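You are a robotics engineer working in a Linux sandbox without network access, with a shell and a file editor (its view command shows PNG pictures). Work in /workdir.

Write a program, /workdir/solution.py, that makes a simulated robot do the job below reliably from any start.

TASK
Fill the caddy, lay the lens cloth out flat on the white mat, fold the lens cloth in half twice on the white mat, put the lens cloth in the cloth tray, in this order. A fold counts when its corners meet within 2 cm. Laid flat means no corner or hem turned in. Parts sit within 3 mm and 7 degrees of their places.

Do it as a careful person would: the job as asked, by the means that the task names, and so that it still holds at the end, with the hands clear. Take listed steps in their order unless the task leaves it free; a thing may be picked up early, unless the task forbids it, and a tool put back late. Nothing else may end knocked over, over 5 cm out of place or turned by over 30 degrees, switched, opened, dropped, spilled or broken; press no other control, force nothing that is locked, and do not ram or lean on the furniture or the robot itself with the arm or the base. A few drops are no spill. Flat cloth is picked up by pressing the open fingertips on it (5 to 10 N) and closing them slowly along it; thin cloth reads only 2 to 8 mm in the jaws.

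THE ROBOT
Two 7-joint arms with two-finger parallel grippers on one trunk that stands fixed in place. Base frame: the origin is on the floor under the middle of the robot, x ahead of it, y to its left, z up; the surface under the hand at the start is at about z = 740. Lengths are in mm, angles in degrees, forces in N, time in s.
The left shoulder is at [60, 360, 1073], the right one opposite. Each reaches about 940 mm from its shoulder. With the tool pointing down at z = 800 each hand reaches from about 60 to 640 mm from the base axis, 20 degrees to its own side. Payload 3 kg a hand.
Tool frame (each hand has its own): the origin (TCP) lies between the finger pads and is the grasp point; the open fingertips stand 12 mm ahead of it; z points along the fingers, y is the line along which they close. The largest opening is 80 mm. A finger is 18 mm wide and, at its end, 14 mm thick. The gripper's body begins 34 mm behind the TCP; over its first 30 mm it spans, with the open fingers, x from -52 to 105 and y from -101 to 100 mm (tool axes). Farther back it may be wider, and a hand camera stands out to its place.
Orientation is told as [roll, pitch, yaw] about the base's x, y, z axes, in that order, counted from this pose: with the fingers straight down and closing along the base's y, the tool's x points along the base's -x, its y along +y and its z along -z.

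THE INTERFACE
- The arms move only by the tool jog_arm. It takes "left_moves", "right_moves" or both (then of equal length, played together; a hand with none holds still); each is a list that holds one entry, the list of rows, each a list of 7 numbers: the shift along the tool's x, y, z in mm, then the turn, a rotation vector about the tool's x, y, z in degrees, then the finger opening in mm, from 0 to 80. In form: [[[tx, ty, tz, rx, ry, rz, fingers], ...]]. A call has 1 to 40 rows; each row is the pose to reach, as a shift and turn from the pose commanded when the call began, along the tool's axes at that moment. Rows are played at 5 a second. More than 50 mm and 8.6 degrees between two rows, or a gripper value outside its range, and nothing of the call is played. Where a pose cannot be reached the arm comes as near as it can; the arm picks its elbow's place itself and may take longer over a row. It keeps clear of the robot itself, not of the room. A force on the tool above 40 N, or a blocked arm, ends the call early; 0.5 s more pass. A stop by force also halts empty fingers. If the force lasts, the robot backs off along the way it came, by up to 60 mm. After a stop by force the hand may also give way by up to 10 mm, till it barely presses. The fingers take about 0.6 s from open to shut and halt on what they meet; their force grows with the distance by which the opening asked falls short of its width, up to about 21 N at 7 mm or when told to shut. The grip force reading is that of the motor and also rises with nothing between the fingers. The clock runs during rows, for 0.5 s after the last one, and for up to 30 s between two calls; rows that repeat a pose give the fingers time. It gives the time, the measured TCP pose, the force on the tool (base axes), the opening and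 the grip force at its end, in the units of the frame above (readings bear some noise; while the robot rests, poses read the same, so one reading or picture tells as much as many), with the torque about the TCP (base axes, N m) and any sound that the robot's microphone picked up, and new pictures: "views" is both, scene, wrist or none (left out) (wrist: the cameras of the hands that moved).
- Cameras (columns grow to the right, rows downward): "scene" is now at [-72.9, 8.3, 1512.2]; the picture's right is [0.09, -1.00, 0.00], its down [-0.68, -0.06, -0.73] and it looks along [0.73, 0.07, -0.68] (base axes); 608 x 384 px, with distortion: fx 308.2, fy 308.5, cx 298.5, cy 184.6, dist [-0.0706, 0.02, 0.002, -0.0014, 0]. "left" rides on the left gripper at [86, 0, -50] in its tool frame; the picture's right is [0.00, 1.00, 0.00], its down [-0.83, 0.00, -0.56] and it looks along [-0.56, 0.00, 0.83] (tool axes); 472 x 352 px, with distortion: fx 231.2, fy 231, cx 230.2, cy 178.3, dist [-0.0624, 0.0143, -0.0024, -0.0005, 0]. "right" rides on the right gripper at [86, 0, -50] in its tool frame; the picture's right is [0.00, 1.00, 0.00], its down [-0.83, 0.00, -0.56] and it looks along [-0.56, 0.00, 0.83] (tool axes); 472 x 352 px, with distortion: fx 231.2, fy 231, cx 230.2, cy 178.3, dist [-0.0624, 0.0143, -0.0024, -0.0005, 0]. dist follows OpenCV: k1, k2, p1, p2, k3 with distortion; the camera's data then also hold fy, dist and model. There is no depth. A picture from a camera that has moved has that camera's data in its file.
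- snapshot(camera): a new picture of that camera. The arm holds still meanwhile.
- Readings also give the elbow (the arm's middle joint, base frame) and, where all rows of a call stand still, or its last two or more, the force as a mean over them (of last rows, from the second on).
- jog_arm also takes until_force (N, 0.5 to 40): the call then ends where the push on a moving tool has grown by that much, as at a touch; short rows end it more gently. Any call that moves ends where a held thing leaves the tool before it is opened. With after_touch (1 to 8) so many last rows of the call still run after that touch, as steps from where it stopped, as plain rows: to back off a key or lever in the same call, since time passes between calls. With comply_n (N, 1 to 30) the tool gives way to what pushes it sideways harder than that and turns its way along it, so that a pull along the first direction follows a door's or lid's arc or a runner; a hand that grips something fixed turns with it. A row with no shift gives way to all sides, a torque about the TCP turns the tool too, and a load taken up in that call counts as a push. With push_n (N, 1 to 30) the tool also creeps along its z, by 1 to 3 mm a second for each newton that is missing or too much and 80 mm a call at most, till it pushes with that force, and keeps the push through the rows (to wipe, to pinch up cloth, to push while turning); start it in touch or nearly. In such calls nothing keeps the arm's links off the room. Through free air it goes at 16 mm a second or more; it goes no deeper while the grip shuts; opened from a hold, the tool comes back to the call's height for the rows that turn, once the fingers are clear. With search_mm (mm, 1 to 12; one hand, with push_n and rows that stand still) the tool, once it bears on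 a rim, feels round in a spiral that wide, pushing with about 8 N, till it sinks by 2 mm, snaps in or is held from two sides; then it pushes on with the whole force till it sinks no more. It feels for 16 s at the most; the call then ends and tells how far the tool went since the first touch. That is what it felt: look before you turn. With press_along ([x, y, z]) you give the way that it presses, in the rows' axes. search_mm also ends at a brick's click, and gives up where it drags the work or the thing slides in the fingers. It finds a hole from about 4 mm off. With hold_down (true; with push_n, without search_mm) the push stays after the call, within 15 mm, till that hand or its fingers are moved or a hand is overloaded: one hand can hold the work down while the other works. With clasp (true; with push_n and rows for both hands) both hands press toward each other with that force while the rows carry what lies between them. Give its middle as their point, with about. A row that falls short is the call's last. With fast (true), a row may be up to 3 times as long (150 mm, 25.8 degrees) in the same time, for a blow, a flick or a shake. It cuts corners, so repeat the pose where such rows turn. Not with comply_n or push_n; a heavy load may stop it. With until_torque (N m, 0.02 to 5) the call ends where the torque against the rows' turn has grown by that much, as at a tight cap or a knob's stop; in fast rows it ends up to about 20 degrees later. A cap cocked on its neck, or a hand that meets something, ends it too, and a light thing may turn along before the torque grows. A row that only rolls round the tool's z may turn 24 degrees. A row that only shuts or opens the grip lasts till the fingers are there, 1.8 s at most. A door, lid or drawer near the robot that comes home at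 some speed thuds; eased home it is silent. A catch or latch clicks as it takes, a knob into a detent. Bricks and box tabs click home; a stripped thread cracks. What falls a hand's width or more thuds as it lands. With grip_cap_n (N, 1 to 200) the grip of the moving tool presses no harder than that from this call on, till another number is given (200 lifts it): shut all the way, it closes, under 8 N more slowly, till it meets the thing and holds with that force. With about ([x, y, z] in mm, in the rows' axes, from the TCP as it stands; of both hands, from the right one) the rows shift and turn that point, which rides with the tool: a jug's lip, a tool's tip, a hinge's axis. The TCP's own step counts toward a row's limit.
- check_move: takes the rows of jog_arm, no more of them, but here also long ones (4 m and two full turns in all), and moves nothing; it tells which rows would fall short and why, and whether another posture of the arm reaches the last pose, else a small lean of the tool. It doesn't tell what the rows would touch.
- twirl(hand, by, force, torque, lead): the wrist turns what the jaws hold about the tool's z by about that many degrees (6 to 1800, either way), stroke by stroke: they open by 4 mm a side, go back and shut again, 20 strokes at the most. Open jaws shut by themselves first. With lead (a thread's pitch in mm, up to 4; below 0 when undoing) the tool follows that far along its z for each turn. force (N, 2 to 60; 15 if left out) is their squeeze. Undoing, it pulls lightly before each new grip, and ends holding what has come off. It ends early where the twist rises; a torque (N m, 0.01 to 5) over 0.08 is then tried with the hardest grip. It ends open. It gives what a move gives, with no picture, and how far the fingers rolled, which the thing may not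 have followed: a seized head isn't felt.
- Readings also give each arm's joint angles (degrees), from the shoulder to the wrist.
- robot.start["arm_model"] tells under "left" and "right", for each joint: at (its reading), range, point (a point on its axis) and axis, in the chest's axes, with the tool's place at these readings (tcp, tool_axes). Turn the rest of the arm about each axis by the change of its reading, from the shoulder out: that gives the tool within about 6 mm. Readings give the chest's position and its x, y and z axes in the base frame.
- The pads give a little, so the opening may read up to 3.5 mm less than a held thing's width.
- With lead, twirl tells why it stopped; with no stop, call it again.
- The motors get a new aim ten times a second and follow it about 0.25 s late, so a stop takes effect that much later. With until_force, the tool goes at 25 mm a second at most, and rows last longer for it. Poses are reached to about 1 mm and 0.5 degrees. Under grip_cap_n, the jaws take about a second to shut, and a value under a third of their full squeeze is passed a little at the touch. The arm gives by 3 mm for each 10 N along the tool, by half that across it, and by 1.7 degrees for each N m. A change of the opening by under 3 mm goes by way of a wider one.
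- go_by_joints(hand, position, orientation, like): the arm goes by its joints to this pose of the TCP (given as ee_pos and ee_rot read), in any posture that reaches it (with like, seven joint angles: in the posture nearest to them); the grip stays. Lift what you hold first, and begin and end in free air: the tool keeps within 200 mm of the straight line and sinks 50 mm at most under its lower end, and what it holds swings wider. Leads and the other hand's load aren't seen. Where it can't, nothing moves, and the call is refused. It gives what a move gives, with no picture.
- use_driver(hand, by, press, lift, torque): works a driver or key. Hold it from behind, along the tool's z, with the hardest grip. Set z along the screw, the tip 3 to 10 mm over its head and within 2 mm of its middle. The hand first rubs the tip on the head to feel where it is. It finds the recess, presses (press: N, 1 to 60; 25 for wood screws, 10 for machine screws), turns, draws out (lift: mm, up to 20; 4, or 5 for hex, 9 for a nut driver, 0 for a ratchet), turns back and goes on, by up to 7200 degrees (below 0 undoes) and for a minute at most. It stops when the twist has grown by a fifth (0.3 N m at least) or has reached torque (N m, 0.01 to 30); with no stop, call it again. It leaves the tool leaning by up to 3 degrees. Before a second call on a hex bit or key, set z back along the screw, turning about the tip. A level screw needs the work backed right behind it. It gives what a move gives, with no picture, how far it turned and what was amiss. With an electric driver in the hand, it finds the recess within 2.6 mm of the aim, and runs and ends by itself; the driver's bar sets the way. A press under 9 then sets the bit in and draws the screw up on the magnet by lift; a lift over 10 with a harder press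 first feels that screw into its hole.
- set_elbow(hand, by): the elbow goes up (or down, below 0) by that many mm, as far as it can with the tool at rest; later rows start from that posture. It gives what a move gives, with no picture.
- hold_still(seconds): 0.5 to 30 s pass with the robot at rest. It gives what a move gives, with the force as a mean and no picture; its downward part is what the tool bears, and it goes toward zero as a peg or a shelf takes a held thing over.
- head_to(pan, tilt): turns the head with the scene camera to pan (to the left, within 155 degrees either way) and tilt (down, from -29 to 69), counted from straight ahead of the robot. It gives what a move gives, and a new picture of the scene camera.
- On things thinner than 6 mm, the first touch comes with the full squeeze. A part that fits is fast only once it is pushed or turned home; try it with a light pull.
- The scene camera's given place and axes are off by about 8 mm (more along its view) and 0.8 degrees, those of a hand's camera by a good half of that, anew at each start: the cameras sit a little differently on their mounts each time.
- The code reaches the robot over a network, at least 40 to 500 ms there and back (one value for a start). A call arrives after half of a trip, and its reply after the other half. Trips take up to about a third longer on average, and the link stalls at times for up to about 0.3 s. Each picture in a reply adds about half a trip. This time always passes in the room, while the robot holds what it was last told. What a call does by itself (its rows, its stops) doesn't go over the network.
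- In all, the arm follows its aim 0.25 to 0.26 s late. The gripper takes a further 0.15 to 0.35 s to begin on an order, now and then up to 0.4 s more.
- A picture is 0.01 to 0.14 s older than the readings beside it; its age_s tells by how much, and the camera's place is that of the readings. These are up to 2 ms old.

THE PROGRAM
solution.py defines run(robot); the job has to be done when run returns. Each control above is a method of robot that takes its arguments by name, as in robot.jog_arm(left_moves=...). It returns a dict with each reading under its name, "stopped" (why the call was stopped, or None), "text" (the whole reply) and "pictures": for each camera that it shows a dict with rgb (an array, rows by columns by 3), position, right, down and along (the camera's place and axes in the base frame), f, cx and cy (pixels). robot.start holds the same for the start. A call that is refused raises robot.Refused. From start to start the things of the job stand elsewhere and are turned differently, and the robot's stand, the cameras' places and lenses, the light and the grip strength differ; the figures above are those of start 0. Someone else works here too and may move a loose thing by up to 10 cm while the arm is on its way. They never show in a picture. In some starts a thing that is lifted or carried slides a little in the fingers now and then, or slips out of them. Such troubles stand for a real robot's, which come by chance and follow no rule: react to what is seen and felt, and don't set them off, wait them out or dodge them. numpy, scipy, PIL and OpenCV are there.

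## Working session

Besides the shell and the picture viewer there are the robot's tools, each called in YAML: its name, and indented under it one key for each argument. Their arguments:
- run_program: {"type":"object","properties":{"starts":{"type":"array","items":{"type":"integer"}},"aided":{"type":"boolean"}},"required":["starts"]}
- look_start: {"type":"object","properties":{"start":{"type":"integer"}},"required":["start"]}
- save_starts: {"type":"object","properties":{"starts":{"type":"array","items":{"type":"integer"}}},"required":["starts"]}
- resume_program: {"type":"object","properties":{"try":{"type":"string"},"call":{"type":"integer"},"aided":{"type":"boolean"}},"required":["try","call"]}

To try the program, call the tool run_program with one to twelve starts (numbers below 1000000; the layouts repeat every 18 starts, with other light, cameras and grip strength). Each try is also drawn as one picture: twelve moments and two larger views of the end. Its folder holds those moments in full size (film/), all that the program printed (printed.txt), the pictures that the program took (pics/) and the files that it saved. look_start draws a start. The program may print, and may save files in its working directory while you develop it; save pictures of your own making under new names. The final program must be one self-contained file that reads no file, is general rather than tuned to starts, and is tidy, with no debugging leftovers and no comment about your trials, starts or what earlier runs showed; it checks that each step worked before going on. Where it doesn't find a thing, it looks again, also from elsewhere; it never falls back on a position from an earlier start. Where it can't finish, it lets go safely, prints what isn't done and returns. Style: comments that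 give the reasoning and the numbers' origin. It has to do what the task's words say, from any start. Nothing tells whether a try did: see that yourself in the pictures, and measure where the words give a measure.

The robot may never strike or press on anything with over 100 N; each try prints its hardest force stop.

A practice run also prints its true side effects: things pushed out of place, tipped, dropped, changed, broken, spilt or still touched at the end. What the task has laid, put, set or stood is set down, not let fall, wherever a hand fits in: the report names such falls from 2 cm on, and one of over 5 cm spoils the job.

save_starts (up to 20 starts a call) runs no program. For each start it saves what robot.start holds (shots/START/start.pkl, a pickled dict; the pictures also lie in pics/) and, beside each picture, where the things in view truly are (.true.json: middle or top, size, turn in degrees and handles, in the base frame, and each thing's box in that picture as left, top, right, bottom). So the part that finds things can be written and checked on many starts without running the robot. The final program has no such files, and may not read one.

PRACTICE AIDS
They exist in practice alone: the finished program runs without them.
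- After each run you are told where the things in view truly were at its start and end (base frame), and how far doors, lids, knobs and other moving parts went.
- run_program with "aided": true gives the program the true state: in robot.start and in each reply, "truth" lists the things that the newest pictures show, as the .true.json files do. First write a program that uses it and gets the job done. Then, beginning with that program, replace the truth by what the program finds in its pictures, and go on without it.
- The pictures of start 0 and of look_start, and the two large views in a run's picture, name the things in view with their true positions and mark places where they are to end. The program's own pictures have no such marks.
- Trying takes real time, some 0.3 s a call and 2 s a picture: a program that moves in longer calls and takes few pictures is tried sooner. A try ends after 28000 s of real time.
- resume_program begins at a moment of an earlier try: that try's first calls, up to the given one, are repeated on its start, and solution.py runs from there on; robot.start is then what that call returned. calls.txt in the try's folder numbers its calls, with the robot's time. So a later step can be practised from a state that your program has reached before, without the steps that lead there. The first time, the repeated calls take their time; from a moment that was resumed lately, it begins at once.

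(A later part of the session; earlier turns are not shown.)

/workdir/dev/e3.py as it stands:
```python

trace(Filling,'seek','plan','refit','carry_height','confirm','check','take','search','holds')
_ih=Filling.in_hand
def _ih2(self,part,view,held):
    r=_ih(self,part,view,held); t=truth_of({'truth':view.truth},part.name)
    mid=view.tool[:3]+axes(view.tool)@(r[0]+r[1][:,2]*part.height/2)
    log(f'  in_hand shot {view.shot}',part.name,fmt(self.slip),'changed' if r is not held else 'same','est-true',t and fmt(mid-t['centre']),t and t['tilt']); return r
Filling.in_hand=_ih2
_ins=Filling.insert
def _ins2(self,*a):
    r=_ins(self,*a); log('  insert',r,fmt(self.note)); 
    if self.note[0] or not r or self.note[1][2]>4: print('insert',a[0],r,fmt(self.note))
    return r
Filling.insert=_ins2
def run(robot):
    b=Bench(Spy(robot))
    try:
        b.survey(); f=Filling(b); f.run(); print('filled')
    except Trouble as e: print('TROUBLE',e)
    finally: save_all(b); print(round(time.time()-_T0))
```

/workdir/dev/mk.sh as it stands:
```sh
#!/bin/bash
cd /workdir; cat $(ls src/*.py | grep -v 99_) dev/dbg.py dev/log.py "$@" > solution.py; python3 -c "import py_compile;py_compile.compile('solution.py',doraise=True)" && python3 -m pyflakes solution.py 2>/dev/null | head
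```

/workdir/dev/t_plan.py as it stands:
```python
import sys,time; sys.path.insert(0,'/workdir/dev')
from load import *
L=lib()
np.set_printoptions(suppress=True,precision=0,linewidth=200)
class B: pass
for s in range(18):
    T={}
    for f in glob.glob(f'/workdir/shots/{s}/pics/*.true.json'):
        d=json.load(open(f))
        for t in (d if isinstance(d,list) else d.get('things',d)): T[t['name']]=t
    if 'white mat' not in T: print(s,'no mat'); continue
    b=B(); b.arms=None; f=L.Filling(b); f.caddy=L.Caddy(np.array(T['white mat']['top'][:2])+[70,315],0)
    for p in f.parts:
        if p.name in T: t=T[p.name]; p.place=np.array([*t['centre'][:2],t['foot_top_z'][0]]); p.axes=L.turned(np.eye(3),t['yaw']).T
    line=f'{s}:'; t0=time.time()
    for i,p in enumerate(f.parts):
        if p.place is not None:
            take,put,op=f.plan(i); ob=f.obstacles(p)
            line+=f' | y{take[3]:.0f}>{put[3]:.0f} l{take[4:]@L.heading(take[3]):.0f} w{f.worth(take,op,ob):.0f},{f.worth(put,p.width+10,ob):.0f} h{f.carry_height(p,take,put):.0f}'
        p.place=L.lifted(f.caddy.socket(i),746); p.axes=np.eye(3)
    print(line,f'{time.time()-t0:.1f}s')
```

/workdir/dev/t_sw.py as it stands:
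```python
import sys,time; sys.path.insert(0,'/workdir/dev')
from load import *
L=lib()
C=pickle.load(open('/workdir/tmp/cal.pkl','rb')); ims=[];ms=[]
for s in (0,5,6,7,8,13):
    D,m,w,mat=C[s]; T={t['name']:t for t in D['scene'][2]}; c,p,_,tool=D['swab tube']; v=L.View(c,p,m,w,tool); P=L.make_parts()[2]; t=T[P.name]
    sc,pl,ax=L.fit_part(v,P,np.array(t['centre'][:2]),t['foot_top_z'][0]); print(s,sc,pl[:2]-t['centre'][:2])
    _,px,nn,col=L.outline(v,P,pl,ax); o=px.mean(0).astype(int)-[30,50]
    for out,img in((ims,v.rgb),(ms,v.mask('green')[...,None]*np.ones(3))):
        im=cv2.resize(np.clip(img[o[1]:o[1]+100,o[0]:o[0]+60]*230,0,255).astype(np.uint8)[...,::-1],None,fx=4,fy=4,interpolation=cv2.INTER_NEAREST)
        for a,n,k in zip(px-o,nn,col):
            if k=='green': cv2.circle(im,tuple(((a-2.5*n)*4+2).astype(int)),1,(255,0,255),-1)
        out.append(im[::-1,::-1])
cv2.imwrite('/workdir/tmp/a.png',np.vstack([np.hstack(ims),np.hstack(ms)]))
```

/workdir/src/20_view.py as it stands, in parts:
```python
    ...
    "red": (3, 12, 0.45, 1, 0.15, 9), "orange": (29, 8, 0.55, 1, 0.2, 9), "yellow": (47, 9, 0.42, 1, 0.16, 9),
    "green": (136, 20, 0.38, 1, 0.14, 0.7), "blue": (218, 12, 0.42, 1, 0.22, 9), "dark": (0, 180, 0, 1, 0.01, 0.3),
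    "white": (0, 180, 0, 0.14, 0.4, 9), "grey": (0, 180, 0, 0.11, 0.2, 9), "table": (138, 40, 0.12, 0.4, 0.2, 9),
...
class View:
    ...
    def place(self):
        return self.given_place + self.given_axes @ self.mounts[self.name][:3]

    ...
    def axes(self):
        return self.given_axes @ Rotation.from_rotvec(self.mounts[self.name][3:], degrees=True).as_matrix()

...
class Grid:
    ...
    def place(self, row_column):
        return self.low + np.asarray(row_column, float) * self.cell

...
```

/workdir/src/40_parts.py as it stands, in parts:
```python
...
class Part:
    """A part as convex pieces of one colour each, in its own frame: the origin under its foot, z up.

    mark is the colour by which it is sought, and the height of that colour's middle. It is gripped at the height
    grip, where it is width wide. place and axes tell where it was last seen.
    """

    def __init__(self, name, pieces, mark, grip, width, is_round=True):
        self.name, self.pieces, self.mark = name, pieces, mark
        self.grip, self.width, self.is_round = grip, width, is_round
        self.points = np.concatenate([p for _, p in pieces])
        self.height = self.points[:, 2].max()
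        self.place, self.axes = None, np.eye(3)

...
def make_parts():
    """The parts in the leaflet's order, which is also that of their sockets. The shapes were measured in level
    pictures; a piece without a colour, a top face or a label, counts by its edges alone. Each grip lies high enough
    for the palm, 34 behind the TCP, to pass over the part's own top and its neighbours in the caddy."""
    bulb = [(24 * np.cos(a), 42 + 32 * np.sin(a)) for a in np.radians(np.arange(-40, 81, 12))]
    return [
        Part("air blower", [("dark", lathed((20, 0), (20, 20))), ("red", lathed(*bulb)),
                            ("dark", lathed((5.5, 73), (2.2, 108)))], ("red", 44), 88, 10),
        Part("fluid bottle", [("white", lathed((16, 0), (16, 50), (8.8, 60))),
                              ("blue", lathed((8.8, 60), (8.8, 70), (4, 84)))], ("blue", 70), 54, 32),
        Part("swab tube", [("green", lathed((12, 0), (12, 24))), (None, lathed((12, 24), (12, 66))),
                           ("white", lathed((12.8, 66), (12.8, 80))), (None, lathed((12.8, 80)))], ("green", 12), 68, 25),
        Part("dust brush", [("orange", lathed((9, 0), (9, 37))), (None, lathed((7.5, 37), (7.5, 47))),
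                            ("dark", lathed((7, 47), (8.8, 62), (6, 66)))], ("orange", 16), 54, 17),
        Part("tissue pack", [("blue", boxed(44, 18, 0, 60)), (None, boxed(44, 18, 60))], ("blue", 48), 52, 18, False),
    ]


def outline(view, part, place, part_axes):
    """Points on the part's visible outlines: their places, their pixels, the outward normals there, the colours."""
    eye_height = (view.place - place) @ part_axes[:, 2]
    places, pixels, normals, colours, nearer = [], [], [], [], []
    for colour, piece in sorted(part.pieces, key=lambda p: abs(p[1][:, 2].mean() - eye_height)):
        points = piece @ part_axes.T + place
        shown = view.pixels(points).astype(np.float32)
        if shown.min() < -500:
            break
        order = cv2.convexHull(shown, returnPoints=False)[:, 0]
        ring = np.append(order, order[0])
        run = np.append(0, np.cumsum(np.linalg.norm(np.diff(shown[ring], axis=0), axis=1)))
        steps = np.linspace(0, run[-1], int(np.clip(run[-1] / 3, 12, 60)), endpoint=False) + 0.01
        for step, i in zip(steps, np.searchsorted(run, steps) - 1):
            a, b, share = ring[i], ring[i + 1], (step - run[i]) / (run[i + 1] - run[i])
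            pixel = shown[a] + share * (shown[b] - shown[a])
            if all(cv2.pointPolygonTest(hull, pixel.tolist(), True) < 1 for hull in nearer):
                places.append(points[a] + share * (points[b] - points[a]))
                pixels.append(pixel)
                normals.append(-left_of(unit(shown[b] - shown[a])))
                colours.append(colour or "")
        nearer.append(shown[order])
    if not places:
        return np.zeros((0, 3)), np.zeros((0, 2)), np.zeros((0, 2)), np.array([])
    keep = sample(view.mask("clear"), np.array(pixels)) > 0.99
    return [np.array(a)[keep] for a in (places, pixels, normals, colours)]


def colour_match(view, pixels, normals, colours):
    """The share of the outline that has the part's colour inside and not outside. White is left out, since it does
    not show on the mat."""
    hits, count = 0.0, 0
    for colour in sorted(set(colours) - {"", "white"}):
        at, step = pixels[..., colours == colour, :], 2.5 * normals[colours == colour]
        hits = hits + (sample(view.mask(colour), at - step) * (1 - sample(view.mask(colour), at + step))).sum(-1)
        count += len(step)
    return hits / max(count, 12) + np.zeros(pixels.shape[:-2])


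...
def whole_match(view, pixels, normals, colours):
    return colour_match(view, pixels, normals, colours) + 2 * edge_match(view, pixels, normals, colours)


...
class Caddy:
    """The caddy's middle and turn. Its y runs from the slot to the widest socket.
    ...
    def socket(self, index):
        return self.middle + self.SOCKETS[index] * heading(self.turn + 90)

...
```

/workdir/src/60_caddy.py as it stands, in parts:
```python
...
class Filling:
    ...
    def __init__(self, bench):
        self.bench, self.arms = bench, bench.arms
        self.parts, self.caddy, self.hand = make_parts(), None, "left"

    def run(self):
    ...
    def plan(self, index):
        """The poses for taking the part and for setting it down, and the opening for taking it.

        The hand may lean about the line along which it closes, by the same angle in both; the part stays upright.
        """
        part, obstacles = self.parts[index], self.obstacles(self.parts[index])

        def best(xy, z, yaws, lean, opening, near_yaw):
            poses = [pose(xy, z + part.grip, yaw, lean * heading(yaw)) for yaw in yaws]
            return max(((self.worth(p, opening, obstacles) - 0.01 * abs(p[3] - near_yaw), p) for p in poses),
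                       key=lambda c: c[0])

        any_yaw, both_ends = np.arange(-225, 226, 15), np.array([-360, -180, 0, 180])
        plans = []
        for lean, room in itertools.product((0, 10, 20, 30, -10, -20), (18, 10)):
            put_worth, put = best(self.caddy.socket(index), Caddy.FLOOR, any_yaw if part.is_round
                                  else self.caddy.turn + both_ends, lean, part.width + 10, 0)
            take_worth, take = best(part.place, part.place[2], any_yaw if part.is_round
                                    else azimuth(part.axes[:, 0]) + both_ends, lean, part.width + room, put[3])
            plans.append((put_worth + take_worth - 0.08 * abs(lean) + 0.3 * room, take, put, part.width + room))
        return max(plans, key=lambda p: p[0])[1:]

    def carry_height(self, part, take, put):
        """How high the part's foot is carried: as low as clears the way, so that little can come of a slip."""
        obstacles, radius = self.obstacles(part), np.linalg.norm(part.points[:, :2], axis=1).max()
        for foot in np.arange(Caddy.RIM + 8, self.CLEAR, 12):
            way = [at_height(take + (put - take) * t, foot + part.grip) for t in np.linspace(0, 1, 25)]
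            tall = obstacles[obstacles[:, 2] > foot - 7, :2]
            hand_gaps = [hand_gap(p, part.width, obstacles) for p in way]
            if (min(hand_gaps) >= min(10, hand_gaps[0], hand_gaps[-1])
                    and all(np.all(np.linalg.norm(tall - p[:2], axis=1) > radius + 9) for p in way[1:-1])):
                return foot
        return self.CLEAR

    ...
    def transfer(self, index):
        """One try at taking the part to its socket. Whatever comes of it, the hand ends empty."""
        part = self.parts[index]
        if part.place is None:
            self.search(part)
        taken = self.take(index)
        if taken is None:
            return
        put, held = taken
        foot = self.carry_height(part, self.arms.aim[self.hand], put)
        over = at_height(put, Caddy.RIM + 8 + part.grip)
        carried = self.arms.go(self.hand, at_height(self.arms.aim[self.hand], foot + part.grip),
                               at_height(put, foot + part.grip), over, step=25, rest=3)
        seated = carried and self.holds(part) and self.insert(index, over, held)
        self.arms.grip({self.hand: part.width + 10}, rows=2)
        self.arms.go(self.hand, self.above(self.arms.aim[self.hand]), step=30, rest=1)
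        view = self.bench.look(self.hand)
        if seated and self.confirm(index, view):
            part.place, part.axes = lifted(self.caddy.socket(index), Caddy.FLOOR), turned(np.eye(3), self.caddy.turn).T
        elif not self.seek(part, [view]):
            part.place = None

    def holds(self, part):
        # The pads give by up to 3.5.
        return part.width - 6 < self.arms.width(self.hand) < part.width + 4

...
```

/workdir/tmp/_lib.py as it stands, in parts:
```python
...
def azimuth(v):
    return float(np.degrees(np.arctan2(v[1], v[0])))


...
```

View /workdir/tmp/a.png

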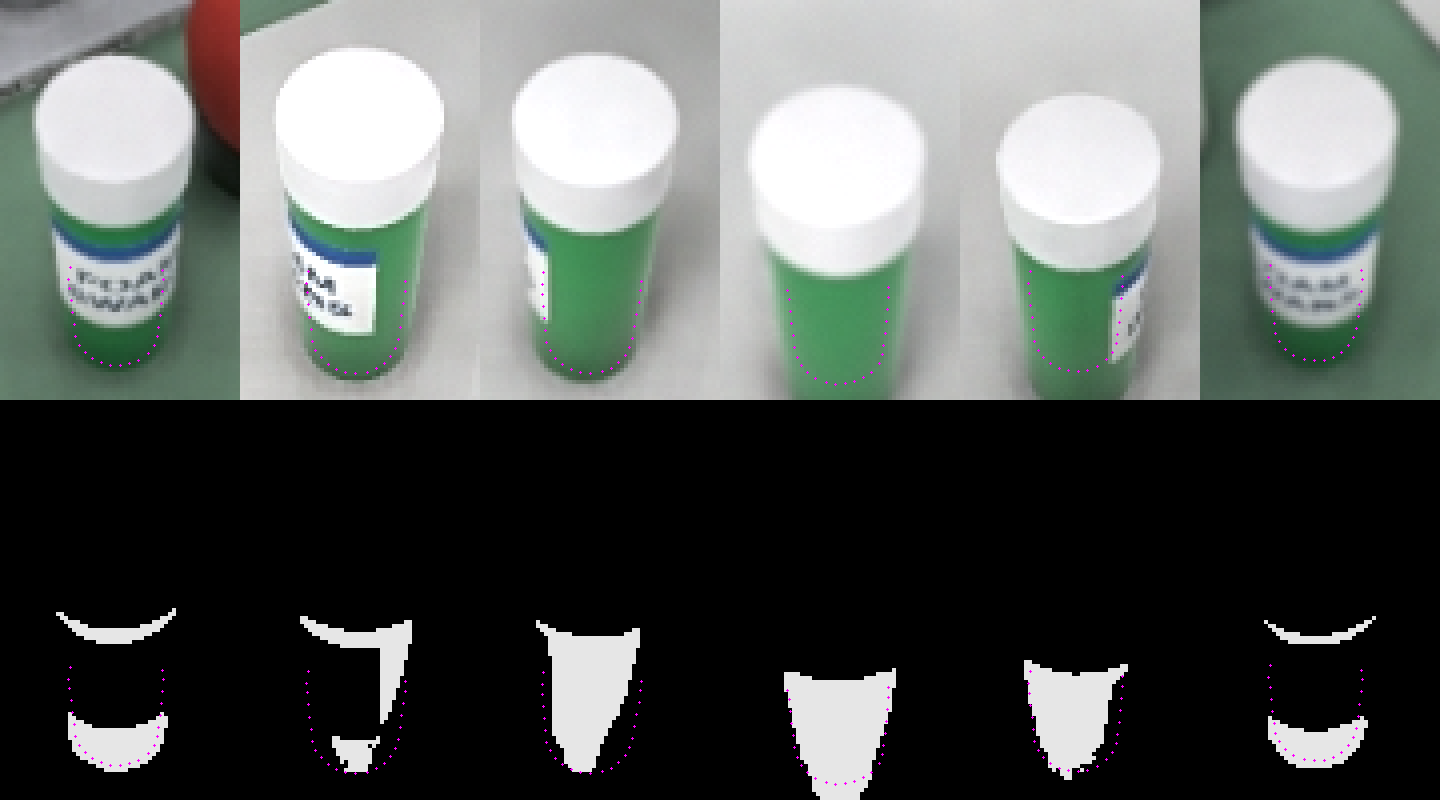

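```bash
cd /workdir; python3 - <<'EOF'
s=open('src/40_parts.py').read()
s=s.replace('''True) < 1 for hull in nearer)''','''True) < -0.2 for hull in nearer)''')
s=s.replace('''        nearer.append(shown[order])
''','''        if np.ptp(piece[:, 2]) > 0:
            nearer.append(shown[order])
''')
s=s.replace('''def colour_match(view, pixels, normals, colours):
    """The share of the outline that has the part's colour inside and not outside. White is left out, since it does
    not show on the mat."""''','''def colour_match(view, pixels, normals, colours, leave_out=("", "white")):
    """The share of the outline that has the part's colour inside and not outside. White is left out of a verdict,
    since it does not show on the mat."""''')
s=s.replace('- {"", "white"})','- set(leave_out))')
s=s.replace('return colour_match(view, pixels, normals, colours) + 2 *','return colour_match(view, pixels, normals, colours, [""]) + 2 *')
s=s.replace('''It is gripped at the height
    grip, where it is width wide.''','''It is gripped at the height
    grip, where it has these widths: one if it is round, else across its y and across its x.''')
s=s.replace('''grip, width, is_round=True):''','''grip, *widths):''')
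s=s.replace('''self.grip, self.width, self.is_round = grip, width, is_round''','''self.grip, self.widths, self.is_round = grip, widths, len(widths) == 1''')
s=s.replace('52, 18, False)','52, 18, 44)')
open('src/40_parts.py','w').write(s)
s=open('src/20_view.py').read()
s=s.replace('"green": (136, 20, 0.38, 1, 0.14, 0.7)','"green": (136, 20, 0.27, 1, 0.14, 0.7)')
open('src/20_view.py','w').write(s)
s=open('src/60_caddy.py').read()
s=s.replace('''self.parts, self.caddy, self.hand = make_parts(), None, "left"''','''self.parts, self.caddy, self.hand = make_parts(), None, "left"
        self.width = 0.0    # of the part, across the planned grip''')
s=s.replace('''        for lean, room in itertools.product((0, 10, 20, 30, -10, -20), (18, 10)):
            put_worth, put = best(self.caddy.socket(index), Caddy.FLOOR, any_yaw if part.is_round
                                  else self.caddy.turn + both_ends, lean, part.width + 10, 0)
            take_worth, take = best(part.place, part.place[2], any_yaw if part.is_round
                                    else azimuth(part.axes[:, 0]) + both_ends, lean, part.width + room, put[3])
            plans.append((put_worth + take_worth - 0.08 * abs(lean) + 0.3 * room, take, put, part.width + room))
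        return max(plans, key=lambda p: p[0])[1:]
''','''        for (across, width), lean in itertools.product(zip((0, 90), part.widths), (0, 10, 20, 30, -10, -20)):
            put_yaws, take_yaws = (any_yaw if part.is_round else turn + across + both_ends
                                   for turn in (self.caddy.turn, azimuth(part.axes[:, 0])))
            put_worth, put = best(self.caddy.socket(index), Caddy.FLOOR, put_yaws, lean, width + 10, 0)
            for room in (18, 10):
                take_worth, take = best(part.place, part.place[2], take_yaws, lean, width + room, put[3])
                # A plain, wide-open grip on the broad faces is worth a few mm of room.
                plain = 0.3 * room - 0.15 * abs(lean) - 0.1 * across
                plans.append((put_worth + take_worth + plain, take, put, width + room, width))
        _, take, put, opening, self.width = max(plans, key=lambda p: p[0])
        return take, put, opening
''')
s=s.replace('part.width ','self.width ').replace('part.width,','self.width,').replace('self.holds(part)','self.holds()').replace('def holds(self, part)','def holds(self)')
open('src/60_caddy.py','w').write(s)
EOF
sed -i 's/p.width+10/f.width+10/' dev/t_plan.py; python3 dev/t_parts.py | grep -v caddy; python3 dev/t_sw.py;  python3 dev/t_plan.py | sed -n '2p;5,6p;14p'; dev/mk.sh dev/e3.py
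```

```text
air blower [-0.48  0.36  0.95] [0.88 0.71 0.02] [2.25 1.5  0.97]
fluid bottle [0.25 0.42 1.  ] [1.   0.58 0.  ] [1.71 1.5  1.  ]
swab tube [-0.04  0.3   0.75] [0.77 0.75 0.19] [1.59 1.41 1.  ]
dust brush [0.51 0.3  0.82] [0.56 0.7  0.11] [1.2  1.27 0.91]
tissue pack [0.01 0.16 0.94] [0.58 0.65 0.06] [1.08 1.28 1.  ]
air blower 0.8556976318359375
fluid bottle 0.9823273420333862
swab tube 0.8888888955116272
dust brush 0.0
tissue pack 0.8472028374671936
0 0.8739149570465088 [-0.18333333 -0.63333333]
5 0.6847245097160339 [-0.3 -0.7]
6 0.5677940249443054 [0.75 0.  ]
7 0.3890624940395355 [ 0.18333333 -0.86666667]
8 0.4216180145740509 [-0.7   0.15]
13 0.7557508945465088 [0.58 1.16]
1: | y0>0 l0 w20,20 h808 | y-45>75 l20 w20,15 h868 | y60>60 l0 w20,15 h772 | y45>45 l10 w20,8 h772 | y-48>0 l20 w20,11 h820 2.4s
4: | y0>0 l10 w20,20 h772 | y60>105 l10 w16,10 h832 | y60>60 l0 w20,20 h772 | y60>60 l10 w20,19 h772 | y-57>0 l0 w20,11 h820 3.3s
5: | y0>0 l10 w20,20 h772 | y105>90 l20 w20,19 h772 | y60>60 l0 w20,20 h772 | y60>60 l10 w20,19 h772 | y-5>90 l0 w20,20 h844 2.5s
13: | y0>0 l10 w20,20 h772 | y-120>90 l20 w20,19 h808 | y60>60 l0 w20,19 h772 | y60>60 l10 w20,19 h808 | y-6>0 l0 w20,11 h820 3.0s
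```

```bash
cd /workdir; ls; wc -l src/* dev/*.py; cat src/00_head.py src/10_arms.py
```

```text
__pycache__
dev
pics
runs
shots
solution.py
src
start0
tmp
   41 src/00_head.py
  183 src/10_arms.py
  161 src/20_view.py
  113 src/30_mat.py
  237 src/40_parts.py
   63 src/50_bench.py
  274 src/60_caddy.py
   16 dev/dbg.py
   30 dev/e1.py
   28 dev/e2.py
   20 dev/e3.py
   71 dev/explib.py
   17 dev/load.py
   39 dev/log.py
   15 dev/mont.py
   16 dev/t_cal.py
   23 dev/t_col.py
   28 dev/t_geo.py
   33 dev/t_geo2.py
   30 dev/t_parts.py
   21 dev/t_plan.py
   14 dev/t_sw.py
   12 dev/tab.py
 1485 total
"""Fill the lens-cleaning caddy, lay the lens cloth flat on the mat, fold it twice and put it in its tray.

Lengths are in mm, angles in degrees, forces in N, places in the base frame.
"""
import itertools

import cv2
import numpy as np
from scipy import ndimage
from scipy.optimize import least_squares, minimize
from scipy.spatial.transform import Rotation


class Trouble(Exception):
    """A step that cannot be finished."""


def unit(v):
    v = np.asarray(v, float)
    return v / max(np.linalg.norm(v), 1e-9)


def heading(degrees):
    return np.array([np.cos(np.radians(degrees)), np.sin(np.radians(degrees))])


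def azimuth(v):
    return float(np.degrees(np.arctan2(v[1], v[0])))


def wrap(degrees, period=360.0):
    return (degrees + period / 2) % period - period / 2


def left_of(v):
    return np.array([-v[1], v[0]])


def dist(a, b):
    return float(np.linalg.norm(np.asarray(a, float) - np.asarray(b, float)))


# ---------------------------------------------------------------------------------------------- arms
#
# A pose is [x, y, z, yaw, lean_x, lean_y]: the tool points down, is turned by yaw about the vertical, and its
# fingers then swing toward the lean vector by that vector's length. The hand camera looks toward the azimuth
# "yaw" and the fingers close across it. Yaw is never wrapped, so straight lines between poses wind the wrist
# in a known way.

HANDS = ("left", "right")
SIDE = {"left": 1.0, "right": -1.0}
OTHER = {"left": "right", "right": "left"}
SHOULDER = {h: np.array([60.0, 360.0 * SIDE[h], 1073.0]) for h in HANDS}
DOWN = np.diag([-1.0, 1.0, -1.0])
TIP = 12.0              # the fingertips stand this far ahead of the TCP
# Sections of a finger from its tip back: tool z, half its width, and how far its inner and outer faces lie outside
# the pad's plane. The tip's figures are the task's, the flare behind the pad was read from the hand cameras.
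FINGER = ((12.0, 9.0, 0.0, 14.0), (-9.0, 9.0, 0.0, 16.0), (-34.0, 11.0, 6.0, 30.0))
PALM = ((-52.0, 105.0), (-101.0, 101.0), (-200.0, -34.0))      # the task's figures, taken on up to the wrist
# From the arm model: shoulder to wrist centre at full stretch, and the wrist centre's offsets from the TCP.
STRETCH, WRIST_BACK, WRIST_ASIDE = 719.0, 207.0, 88.0
# The last joint turns from -209 to 119, so yaw may differ this much from the arm's own azimuth (left arm;
# the right one is its mirror image). 20 degrees are kept in hand, since the elbow's place shifts the limit.
YAW_RANGE = (-189.0, 99.0)


def pose(xy, z, yaw=0.0, lean=(0.0, 0.0)):
    return np.array([xy[0], xy[1], z, yaw, lean[0], lean[1]], float)


def shifted(p, x=0.0, y=0.0, z=0.0):
    return p + [x, y, z, 0, 0, 0]


def at_height(p, z):
    return shifted(p, z=z - p[2])


def swing(lean):
    return Rotation.from_rotvec([lean[1], -lean[0], 0.0], degrees=True).as_matrix()


def axes(p):
    """The tool's x, y and z as columns."""
    c, s = heading(p[3])
    return swing(p[4:]) @ np.array([[c, -s, 0], [s, c, 0], [0, 0, 1]]) @ DOWN


def pose_of(position, rotation, near_yaw):
    z = rotation[:, 2]
    lean = unit(z[:2]) * np.degrees(np.arccos(np.clip(-z[2], -1, 1)))
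    yaw = azimuth((swing(lean).T @ rotation @ DOWN)[:, 0])
    return np.array([*position, near_yaw + wrap(yaw - near_yaw), *lean])


def outward(hand, xy):
    return unit(np.asarray(xy[:2]) - SHOULDER[hand][:2])


def spare_reach(hand, p):
    """How much farther the arm could stretch at this pose; below 0 it falls short."""
    z = axes(p)[:, 2]
    to_shoulder = SHOULDER[hand] - (p[:3] - WRIST_BACK * z)
    along = to_shoulder @ z
    return STRETCH - np.hypot(along, np.linalg.norm(to_shoulder - along * z) - WRIST_ASIDE)


def yaw_room(hand, p):
    """Degrees left before the wrist's stop."""
    turn = SIDE[hand] * (p[3] - azimuth(outward(hand, p)))
    return min(turn - YAW_RANGE[0], YAW_RANGE[1] - turn)


def within_reach(hand, p, spare=15.0, most=70.0):
    """The pose, leaned outward just as far as the reach needs."""
    q = p.copy()
    while spare_reach(hand, q) < spare and np.linalg.norm(q[4:]) < most:
        q[4:] += outward(hand, q)
    return q


def hand_gap(p, opening, points):
    """The least room between the hand and these points; below 0 they would touch."""
    q = (points - p[:3]) @ axes(p)
    heights, half, inner, outer = np.array(FINGER[::-1]).T
    x, y, z = abs(q[:, 0]), abs(q[:, 1]) - opening / 2, q[:, 2]
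    fingers = [x - np.interp(z, heights, half), np.interp(z, heights, inner) - y, y - np.interp(z, heights, outer),
               z - TIP]
    low, high = np.array(PALM).T
    return float(min(np.max(fingers, 0).min(), np.maximum(low - q, q - high).max(1).min()))


def palm_height(p):
    """The height of the palm's lowest corner."""
    return p[2] + (np.array(list(itertools.product(*PALM))) @ axes(p)[2]).min()


class Arms:
    """Moves the hands through poses and keeps the newest readings."""

    def __init__(self, robot):
        self.robot = robot
        self.reply = robot.start
        self.aim = {h: np.zeros(6) for h in HANDS}
        self.opening = {h: float(np.clip(robot.start[h + "_gripper_width"], 0, 80)) for h in HANDS}
        for hand in HANDS:
            self.aim[hand] = self.measured(hand)

    def measured(self, hand):
        rotation = Rotation.from_euler("xyz", self.reply[hand + "_ee_rot"], degrees=True).as_matrix() @ DOWN
        return pose_of(self.reply[hand + "_ee_pos"], rotation, self.aim[hand][3])

    def width(self, hand):
        return self.reply[hand + "_gripper_width"]

    def force(self, hand):
        return np.array(self.reply[hand + "_force"], float)

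    def move(self, ways, step=45.0, turn=8.0, rest=0, **options):
        """ways: for each hand a list of poses, or of (pose, opening); both lists are played in step.

        step and turn are the most that a row may shift and turn, rest the number of rows that stand still at
        the end. Tells whether the way was played to its end.
        """
        rows = {h: [(self.aim[h], self.opening[h])] for h in ways}
        for leg in zip(*ways.values()):
            goals = {h: w if isinstance(w, tuple) else (w, rows[h][-1][1]) for h, w in zip(ways, leg)}
            gaps = {h: goals[h][0] - rows[h][-1][0] for h in ways}
            count = max(max(np.linalg.norm(d[:3]) / step, (abs(d[3]) + np.linalg.norm(d[4:])) / turn, 1)
                        for d in gaps.values())
            count = int(np.ceil(count - 1e-6))
            for h in ways:
                start = rows[h][-1][0]
                rows[h] += [(start + gaps[h] * (i + 1) / count, goals[h][1]) for i in range(count)]
        return self.play({h: r[1:] + r[-1:] * rest for h, r in rows.items()}, **options)

    def play(self, rows, **options):
        """Plays (pose, opening) rows, in as many calls as it takes."""
        while any(rows.values()):
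            moves = {h: self._relative(h, r[:40]) for h, r in rows.items()}
            count = min(len(m) for m in moves.values())
            self.reply = self.robot.jog_arm(**{h + "_moves": [m[:count]] for h, m in moves.items()}, **options)
            for h in rows:
                goal, self.opening[h] = rows[h][count - 1]
                self.aim[h] = goal.copy()
                # After a stop, a push or a pose out of reach the robot aims at where the tool has got to.
                astray = dist(self.measured(h)[:3], goal[:3]) > 12
                if self.reply["stopped"] or "push_n" in options or astray:
                    self.aim[h] = self.measured(h)
            if self.reply["stopped"]:
                return False
            rows = {h: r[count:] for h, r in rows.items()}
        return True

    def _relative(self, hand, rows):
        """Rows in the tool's axes, as far as a rotation vector tells them without doubt (under a half turn)."""
        start, base, out = self.aim[hand], axes(self.aim[hand]), []
        for p, opening in rows:
            turn = Rotation.from_matrix(base.T @ axes(p)).as_rotvec(degrees=True)
            if np.linalg.norm(turn) > 165:
                break
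            out.append([float(v) for v in (*(base.T @ (p[:3] - start[:3])), *turn, np.clip(opening, 0, 80))])
        return out

    def go(self, hand, *way, **options):
        return self.move({hand: list(way)}, **options)

    def trim(self, hand, goal):
        """Takes out what is left between the resting tool and the goal."""
        for _ in range(2):
            now = self.measured(hand)
            if dist(now[:3], goal[:3]) < 0.4 and dist(now[3:], goal[3:]) < 0.4:
                break
            self.aim[hand] = now
            self.go(hand, goal, rest=2)
        self.aim[hand] = goal.copy()

    def grip(self, openings, rows=3, **options):
        """Sets the fingers of one hand or of both, with the tool standing still."""
        return self.play({h: [(self.aim[h], w)] * rows for h, w in openings.items()}, **options)

    def wait(self, seconds):
        self.reply = self.robot.hold_still(seconds=seconds)
```

```bash
cd /workdir; cat src/20_view.py src/30_mat.py
```

```text
# ------------------------------------------------------------------------------------------- pictures

TABLE = 740.0           # the task's figure for the work surface
MAT_TOP = TABLE + 2.0


# Hue, its tolerance, least and most saturation, least and most brightness, with the mat as white. The hues were
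# read from pictures of the things; they stay within 3 degrees under all lights.
COLOURS = {
    "red": (3, 12, 0.45, 1, 0.15, 9), "orange": (29, 8, 0.55, 1, 0.2, 9), "yellow": (47, 9, 0.42, 1, 0.16, 9),
    "green": (136, 20, 0.27, 1, 0.14, 0.7), "blue": (218, 12, 0.42, 1, 0.22, 9), "dark": (0, 180, 0, 1, 0.01, 0.3),
    "white": (0, 180, 0, 0.14, 0.4, 9), "grey": (0, 180, 0, 0.11, 0.2, 9), "table": (138, 40, 0.12, 0.4, 0.2, 9),
}


def is_colour(rgb, name):
    hsv = cv2.cvtColor(np.ascontiguousarray(rgb, np.float32).reshape(-1, 1, 3), cv2.COLOR_RGB2HSV)
    hue, saturation, brightness = np.moveaxis(hsv.reshape(np.shape(rgb)), -1, 0)
    middle, tolerance, pale, rich, dim, bright = COLOURS[name]
    return ((abs(wrap(hue - middle)) <= tolerance) & (pale <= saturation) & (saturation <= rich)
            & (dim <= brightness) & (brightness <= bright))


class View:
    """A picture with its camera. mounts[name] is that camera's true place on its mount: a shift and a turn
    in the camera's own axes, found by calibrate(). whites[name] is how that camera shows the white mat."""

    def __init__(self, name, picture, mounts, whites, tool=None, opening=80.0):
        self.name, self.mounts, self.whites = name, mounts, whites
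        self.tool, self.opening, self.masks = tool, opening, {}
        self.raw = np.asarray(picture["rgb"], np.float32)
        self.size = self.raw.shape[1::-1]
        self.given_place = np.array(picture["position"], float)
        given = np.array([picture["right"], picture["down"], picture["along"]], float).T
        self.given_axes = Rotation.from_matrix(given).as_matrix()
        self.focal = np.array([picture["f"], picture.get("fy", picture["f"])], float)
        self.centre = np.array([picture["cx"], picture["cy"]], float)
        self.lens = np.array(picture.get("dist", np.zeros(5)), float)

    @property
    def place(self):
        return self.given_place + self.given_axes @ self.mounts[self.name][:3]

    @property
    def axes(self):
        return self.given_axes @ Rotation.from_rotvec(self.mounts[self.name][3:], degrees=True).as_matrix()

    @property
    def rgb(self):
        """Colours with the mat's white as 1, which takes out the camera's cast and brightness."""
        return self.raw / self.whites[self.name]

    def mask(self, colour):
        """1 where the picture has that colour. "clear" is where the hand's own fingers hide nothing."""
        if colour not in self.masks:
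            found = self._clear() if colour == "clear" else is_colour(self.rgb, colour)
            self.masks[colour] = found.astype(np.float32)
        return self.masks[colour]

    def _clear(self):
        clear = np.zeros(self.raw.shape[:2], np.uint8)
        clear[2:-2, 2:-2] = 1
        for sign, (near, far) in itertools.product((-1, 1), zip(FINGER, FINGER[1:])) if self.tool is not None else ():
            block = [(x, sign * (self.opening / 2 + y), z) for z, half, inner, outer in (near, far)
                     for x in (-half - 1, half + 1) for y in (inner - 1, outer + 1)]
            corners = self.pixels(self.tool[:3] + np.array(block) @ axes(self.tool).T)
            cv2.fillConvexPoly(clear, cv2.convexHull(np.round(corners[corners[:, 0] > -999]).astype(np.int32)), 0)
        return clear

    def pixels(self, points):
        """Where points show; those behind the camera or far outside its field go to (-1000, -1000)."""
        q = (np.asarray(points, float) - self.place) @ self.axes
        x, y = (q[..., i] / np.maximum(q[..., 2], 1e-3) for i in (0, 1))
        r2 = x * x + y * y
        seen = (q[..., 2] > 1) & (r2 < 3.0)
        x, y, r2 = x * seen, y * seen, r2 * seen
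        k1, k2, p1, p2, k3 = self.lens
        gain = 1 + r2 * (k1 + r2 * (k2 + r2 * k3))
        bent = np.stack([x * gain + 2 * p1 * x * y + p2 * (r2 + 2 * x * x),
                         y * gain + 2 * p2 * x * y + p1 * (r2 + 2 * y * y)], -1)
        return np.where(seen[..., None], bent * self.focal + self.centre, -1000.0)

    def rays(self, pixels):
        pixels = np.asarray(pixels, float)
        flat = cv2.undistortPointsIter(((pixels - self.centre) / self.focal).reshape(-1, 1, 2), np.eye(3), self.lens,
                                       None, None, (cv2.TERM_CRITERIA_COUNT, 20, 0)).reshape(-1, 2)
        return (np.c_[flat, np.ones(len(flat))] @ self.axes.T).reshape(pixels.shape[:-1] + (3,))

    def on_plane(self, pixels, z):
        rays = self.rays(pixels)
        return self.place + rays * ((z - self.place[2]) / rays[..., 2:])

    def inside(self, pixels, margin=1.0):
        return np.all((pixels >= margin) & (pixels <= np.array(self.size) - 1 - margin), -1)


def sample(image, pixels):
    """Values of an image between its pixels; 0 outside it."""
    flat = np.asarray(pixels, np.float32).reshape(-1, 2)
    width = 1000        # OpenCV takes maps of under 32767 rows and columns
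    padded = np.zeros((-(-len(flat) // width) * width, 2), np.float32)
    padded[:len(flat)] = flat
    out = cv2.remap(np.asarray(image, np.float32), padded.reshape(-1, width, 2), None, cv2.INTER_LINEAR)
    return out.reshape((-1,) + image.shape[2:])[:len(flat)].reshape(np.shape(pixels)[:-1] + image.shape[2:])


def lifted(xy, z):
    xy = np.asarray(xy, float)
    return np.concatenate([xy, np.broadcast_to(z, xy.shape[:-1])[..., None]], -1)


class Grid:
    """A map of the table: rows along x, columns along y."""

    def __init__(self, low, high, cell):
        self.low, self.cell = np.array(low, float), cell
        self.xy = np.stack(np.meshgrid(np.arange(low[0], high[0], cell), np.arange(low[1], high[1], cell),
                                       indexing="ij"), -1)

    def place(self, row_column):
        return self.low + np.asarray(row_column, float) * self.cell

    def value(self, image, xy):
        return sample(image, ((np.asarray(xy) - self.low) / self.cell)[..., ::-1])

    def of(self, view, image, z=MAT_TOP):
        return sample(image, view.pixels(lifted(self.xy, z)))

    def share(self, views, colour, z=MAT_TOP):
        """In what share of the pictures that show a place it has that colour; 0 where none shows it."""
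        hits, shown = 0.0, 0.0
        for view in views:
            pixels = view.pixels(lifted(self.xy, z))
            hits += sample(view.mask(colour) * view.mask("clear"), pixels)
            shown += sample(view.mask("clear"), pixels)
        return hits / np.maximum(shown, 1)

    def mean_at(self, image, offsets):
        """For each place, the mean of the map at these offsets from it."""
        cells = np.round(np.asarray(offsets) / self.cell).astype(int)
        size = np.abs(cells).max()
        kernel = np.zeros((2 * size + 1,) * 2, np.float32)
        np.add.at(kernel, tuple((cells + size).T), 1 / len(cells))
        return cv2.filter2D(image.astype(np.float32), -1, kernel, borderType=cv2.BORDER_REPLICATE)

    def peak(self, image):
        return float(image.max()), self.place(np.unravel_index(image.argmax(), image.shape))


def turned(points, degrees):
    """Points, flat or in space, turned about the vertical."""
    points = np.array(points, float)
    points[..., :2] = points[..., :2] @ np.array([heading(degrees), heading(degrees + 90)])
    return points


def spread(*spans):
    """All combinations of the steps; each span is (most, step) and runs from -most to most."""
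    return np.array(list(itertools.product(*[np.arange(-most, most + step / 2, step) for most, step in spans])))


# ---------------------------------------------------------------------------- the mat and the cameras

MAT_SIDE = 340.0        # as measured in the hand cameras' pictures; calibrate() fits it anew


class Square:
    """A square on the table: its middle, the turn of its sides and their length."""

    def __init__(self, middle, turn, side):
        self.middle, self.turn, self.side = np.array(middle[:2], float), float(turn), float(side)

    def at(self, ahead, left):
        return self.middle + np.multiply.outer(ahead, heading(self.turn)) + np.multiply.outer(
            left, heading(self.turn + 90))

    def local(self, xy):
        return (np.asarray(xy)[..., :2] - self.middle) @ np.array([heading(self.turn), heading(self.turn + 90)]).T

    def beyond(self, xy):
        """How far points lie outside the square; below 0 they are inside."""
        return np.abs(self.local(xy)).max(-1) - self.side / 2


def find_mat(view):
    """The bright square with green table all round it, roughly; None if the picture shows none."""
    grid = Grid((350, -900), (1150, 900), 5.0)
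    colours = grid.of(view, view.raw)
    # Red tells the mat from the table whatever the cast is: the table has under half of the mat's red.
    red = np.log(colours[..., 0] + 10)
    along = np.arange(-150, 151, 15)
    best = (0.25, None)
    for turn in range(-45, 45, 5):
        steps = []
        for out in heading(turn + 90 * np.arange(4)).T:
            edge = out * MAT_SIDE / 2 + np.outer(along, left_of(out))
            steps.append(grid.mean_at(red, edge - 14 * out) - grid.mean_at(red, edge + 14 * out))
        score, middle = grid.peak((np.min(steps, 0) + np.mean(steps, 0)) / 2 * (colours[..., 0] > 0))
        if score > best[0]:
            best = (score, Square(middle, turn, MAT_SIDE))
    return best[1]


def mat_white(views, mat):
    """The colour of the bare mat: the bright half of what the pictures show of it."""
    spots = mat.at(*np.meshgrid(*[np.linspace(-140, 140, 15)] * 2)).reshape(-1, 2)
    colours = np.concatenate([sample(v.raw, v.pixels(lifted(spots, MAT_TOP))) for v in views])
    colours = colours[colours.min(1) > 0]
    return np.median(colours[colours.min(1) >= np.median(colours.min(1))], 0)


def mat_edge_points(view, mat, reach):
    """Where the picture goes from mat to table, sought within reach of the mat's supposed edges.
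    Gives (side, pixel, mm per pixel, height of the edge) for each find."""
    found, rgb = [], view.rgb
    for side in range(4):
        out = heading(mat.turn + 90 * side)
        edge = mat.middle + out * mat.side / 2
        # Seen from outside, the mat's thin flank shows as part of it.
        z = MAT_TOP - 1.0 * ((view.place[:2] - edge) @ out > 0)
        for along in np.linspace(-0.47, 0.47, 32) * mat.side:
            spot = edge + along * left_of(out)
            ends = view.pixels(lifted([spot, spot + out], z))
            if not view.inside(ends, 2).all():
                continue
            scale = 1 / dist(*ends)
            # Four samples a pixel; the step from mat to table is spread over 2.5 pixels either way.
            span, across = 10, np.arange(-reach - 3 * scale, reach + 3 * scale, scale / 4)
            pixels = view.pixels(lifted(spot + np.outer(across, out), z))
            colours = sample(rgb, pixels)
            fall = -np.gradient(ndimage.gaussian_filter1d(colours[:, 0], 2))
            peak = int(np.argmax(fall))
            if not view.inside(pixels).all() or not span <= peak < len(across) - span:
                continue
            inner, outer = colours[peak - span], colours[peak + span]
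            if inner.min() > 0.65 and is_colour(outer, "table") and outer[0] < 0.7 * inner[0]:
                weights = np.maximum(fall[peak - span:peak + span + 1] - 0.2 * fall[peak], 0)
                found.append((side, weights @ pixels[peak - span:peak + span + 1] / weights.sum(), scale, z))
    return found


def calibrate(views, mat):
    """Fits the mat and the cameras' places on their mounts so that all pictures agree about the mat's edges.

    A hand camera's error turns with the hand while the mat stays, so pictures at different yaw tell them apart.
    Gives the mat and the typical misfit in pixels.
    """
    mounts, names = views[0].mounts, sorted({v.name for v in views})
    # The task's figures for how far the cameras are off, as the prior.
    doubt = np.concatenate([[10, 10, 14, 0.8, 0.8, 0.8] if n == "scene" else [5, 5, 7, 0.5, 0.5, 0.5] for n in names])

    def apply(x):
        for i, name in enumerate(names):
            mounts[name] = x[4 + 6 * i:10 + 6 * i]
        return Square(x[:2], x[2], x[3])

    def misfit(x, finds):
        square, errors = apply(x), []
        for view, (sides, pixels, scales, heights) in finds:
            offsets = view.on_plane(pixels, heights[:, None])[:, :2] - square.middle
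            errors.append((np.sum(offsets * heading(square.turn + 90 * sides).T, 1) - square.side / 2) / scales)
        return np.concatenate(errors + [0.3 * x[4:] / doubt, [0.1 * (x[3] - MAT_SIDE)]])

    x = np.concatenate([[*mat.middle, mat.turn, mat.side]] + [mounts[n] for n in names])
    for reach in (28, 10, 4):
        finds = [(v, mat_edge_points(v, apply(x), reach)) for v in views]
        finds = [(v, [np.array(column) for column in zip(*f)]) for v, f in finds if len(f) > 8]
        if len(finds) < len(views) - 1:
            return mat, np.inf
        fit = least_squares(misfit, x, args=(finds,), loss="soft_l1", f_scale=0.3, x_scale="jac", max_nfev=40)
        x = fit.x
    return apply(x), float(np.median(np.abs(fit.fun)))
```

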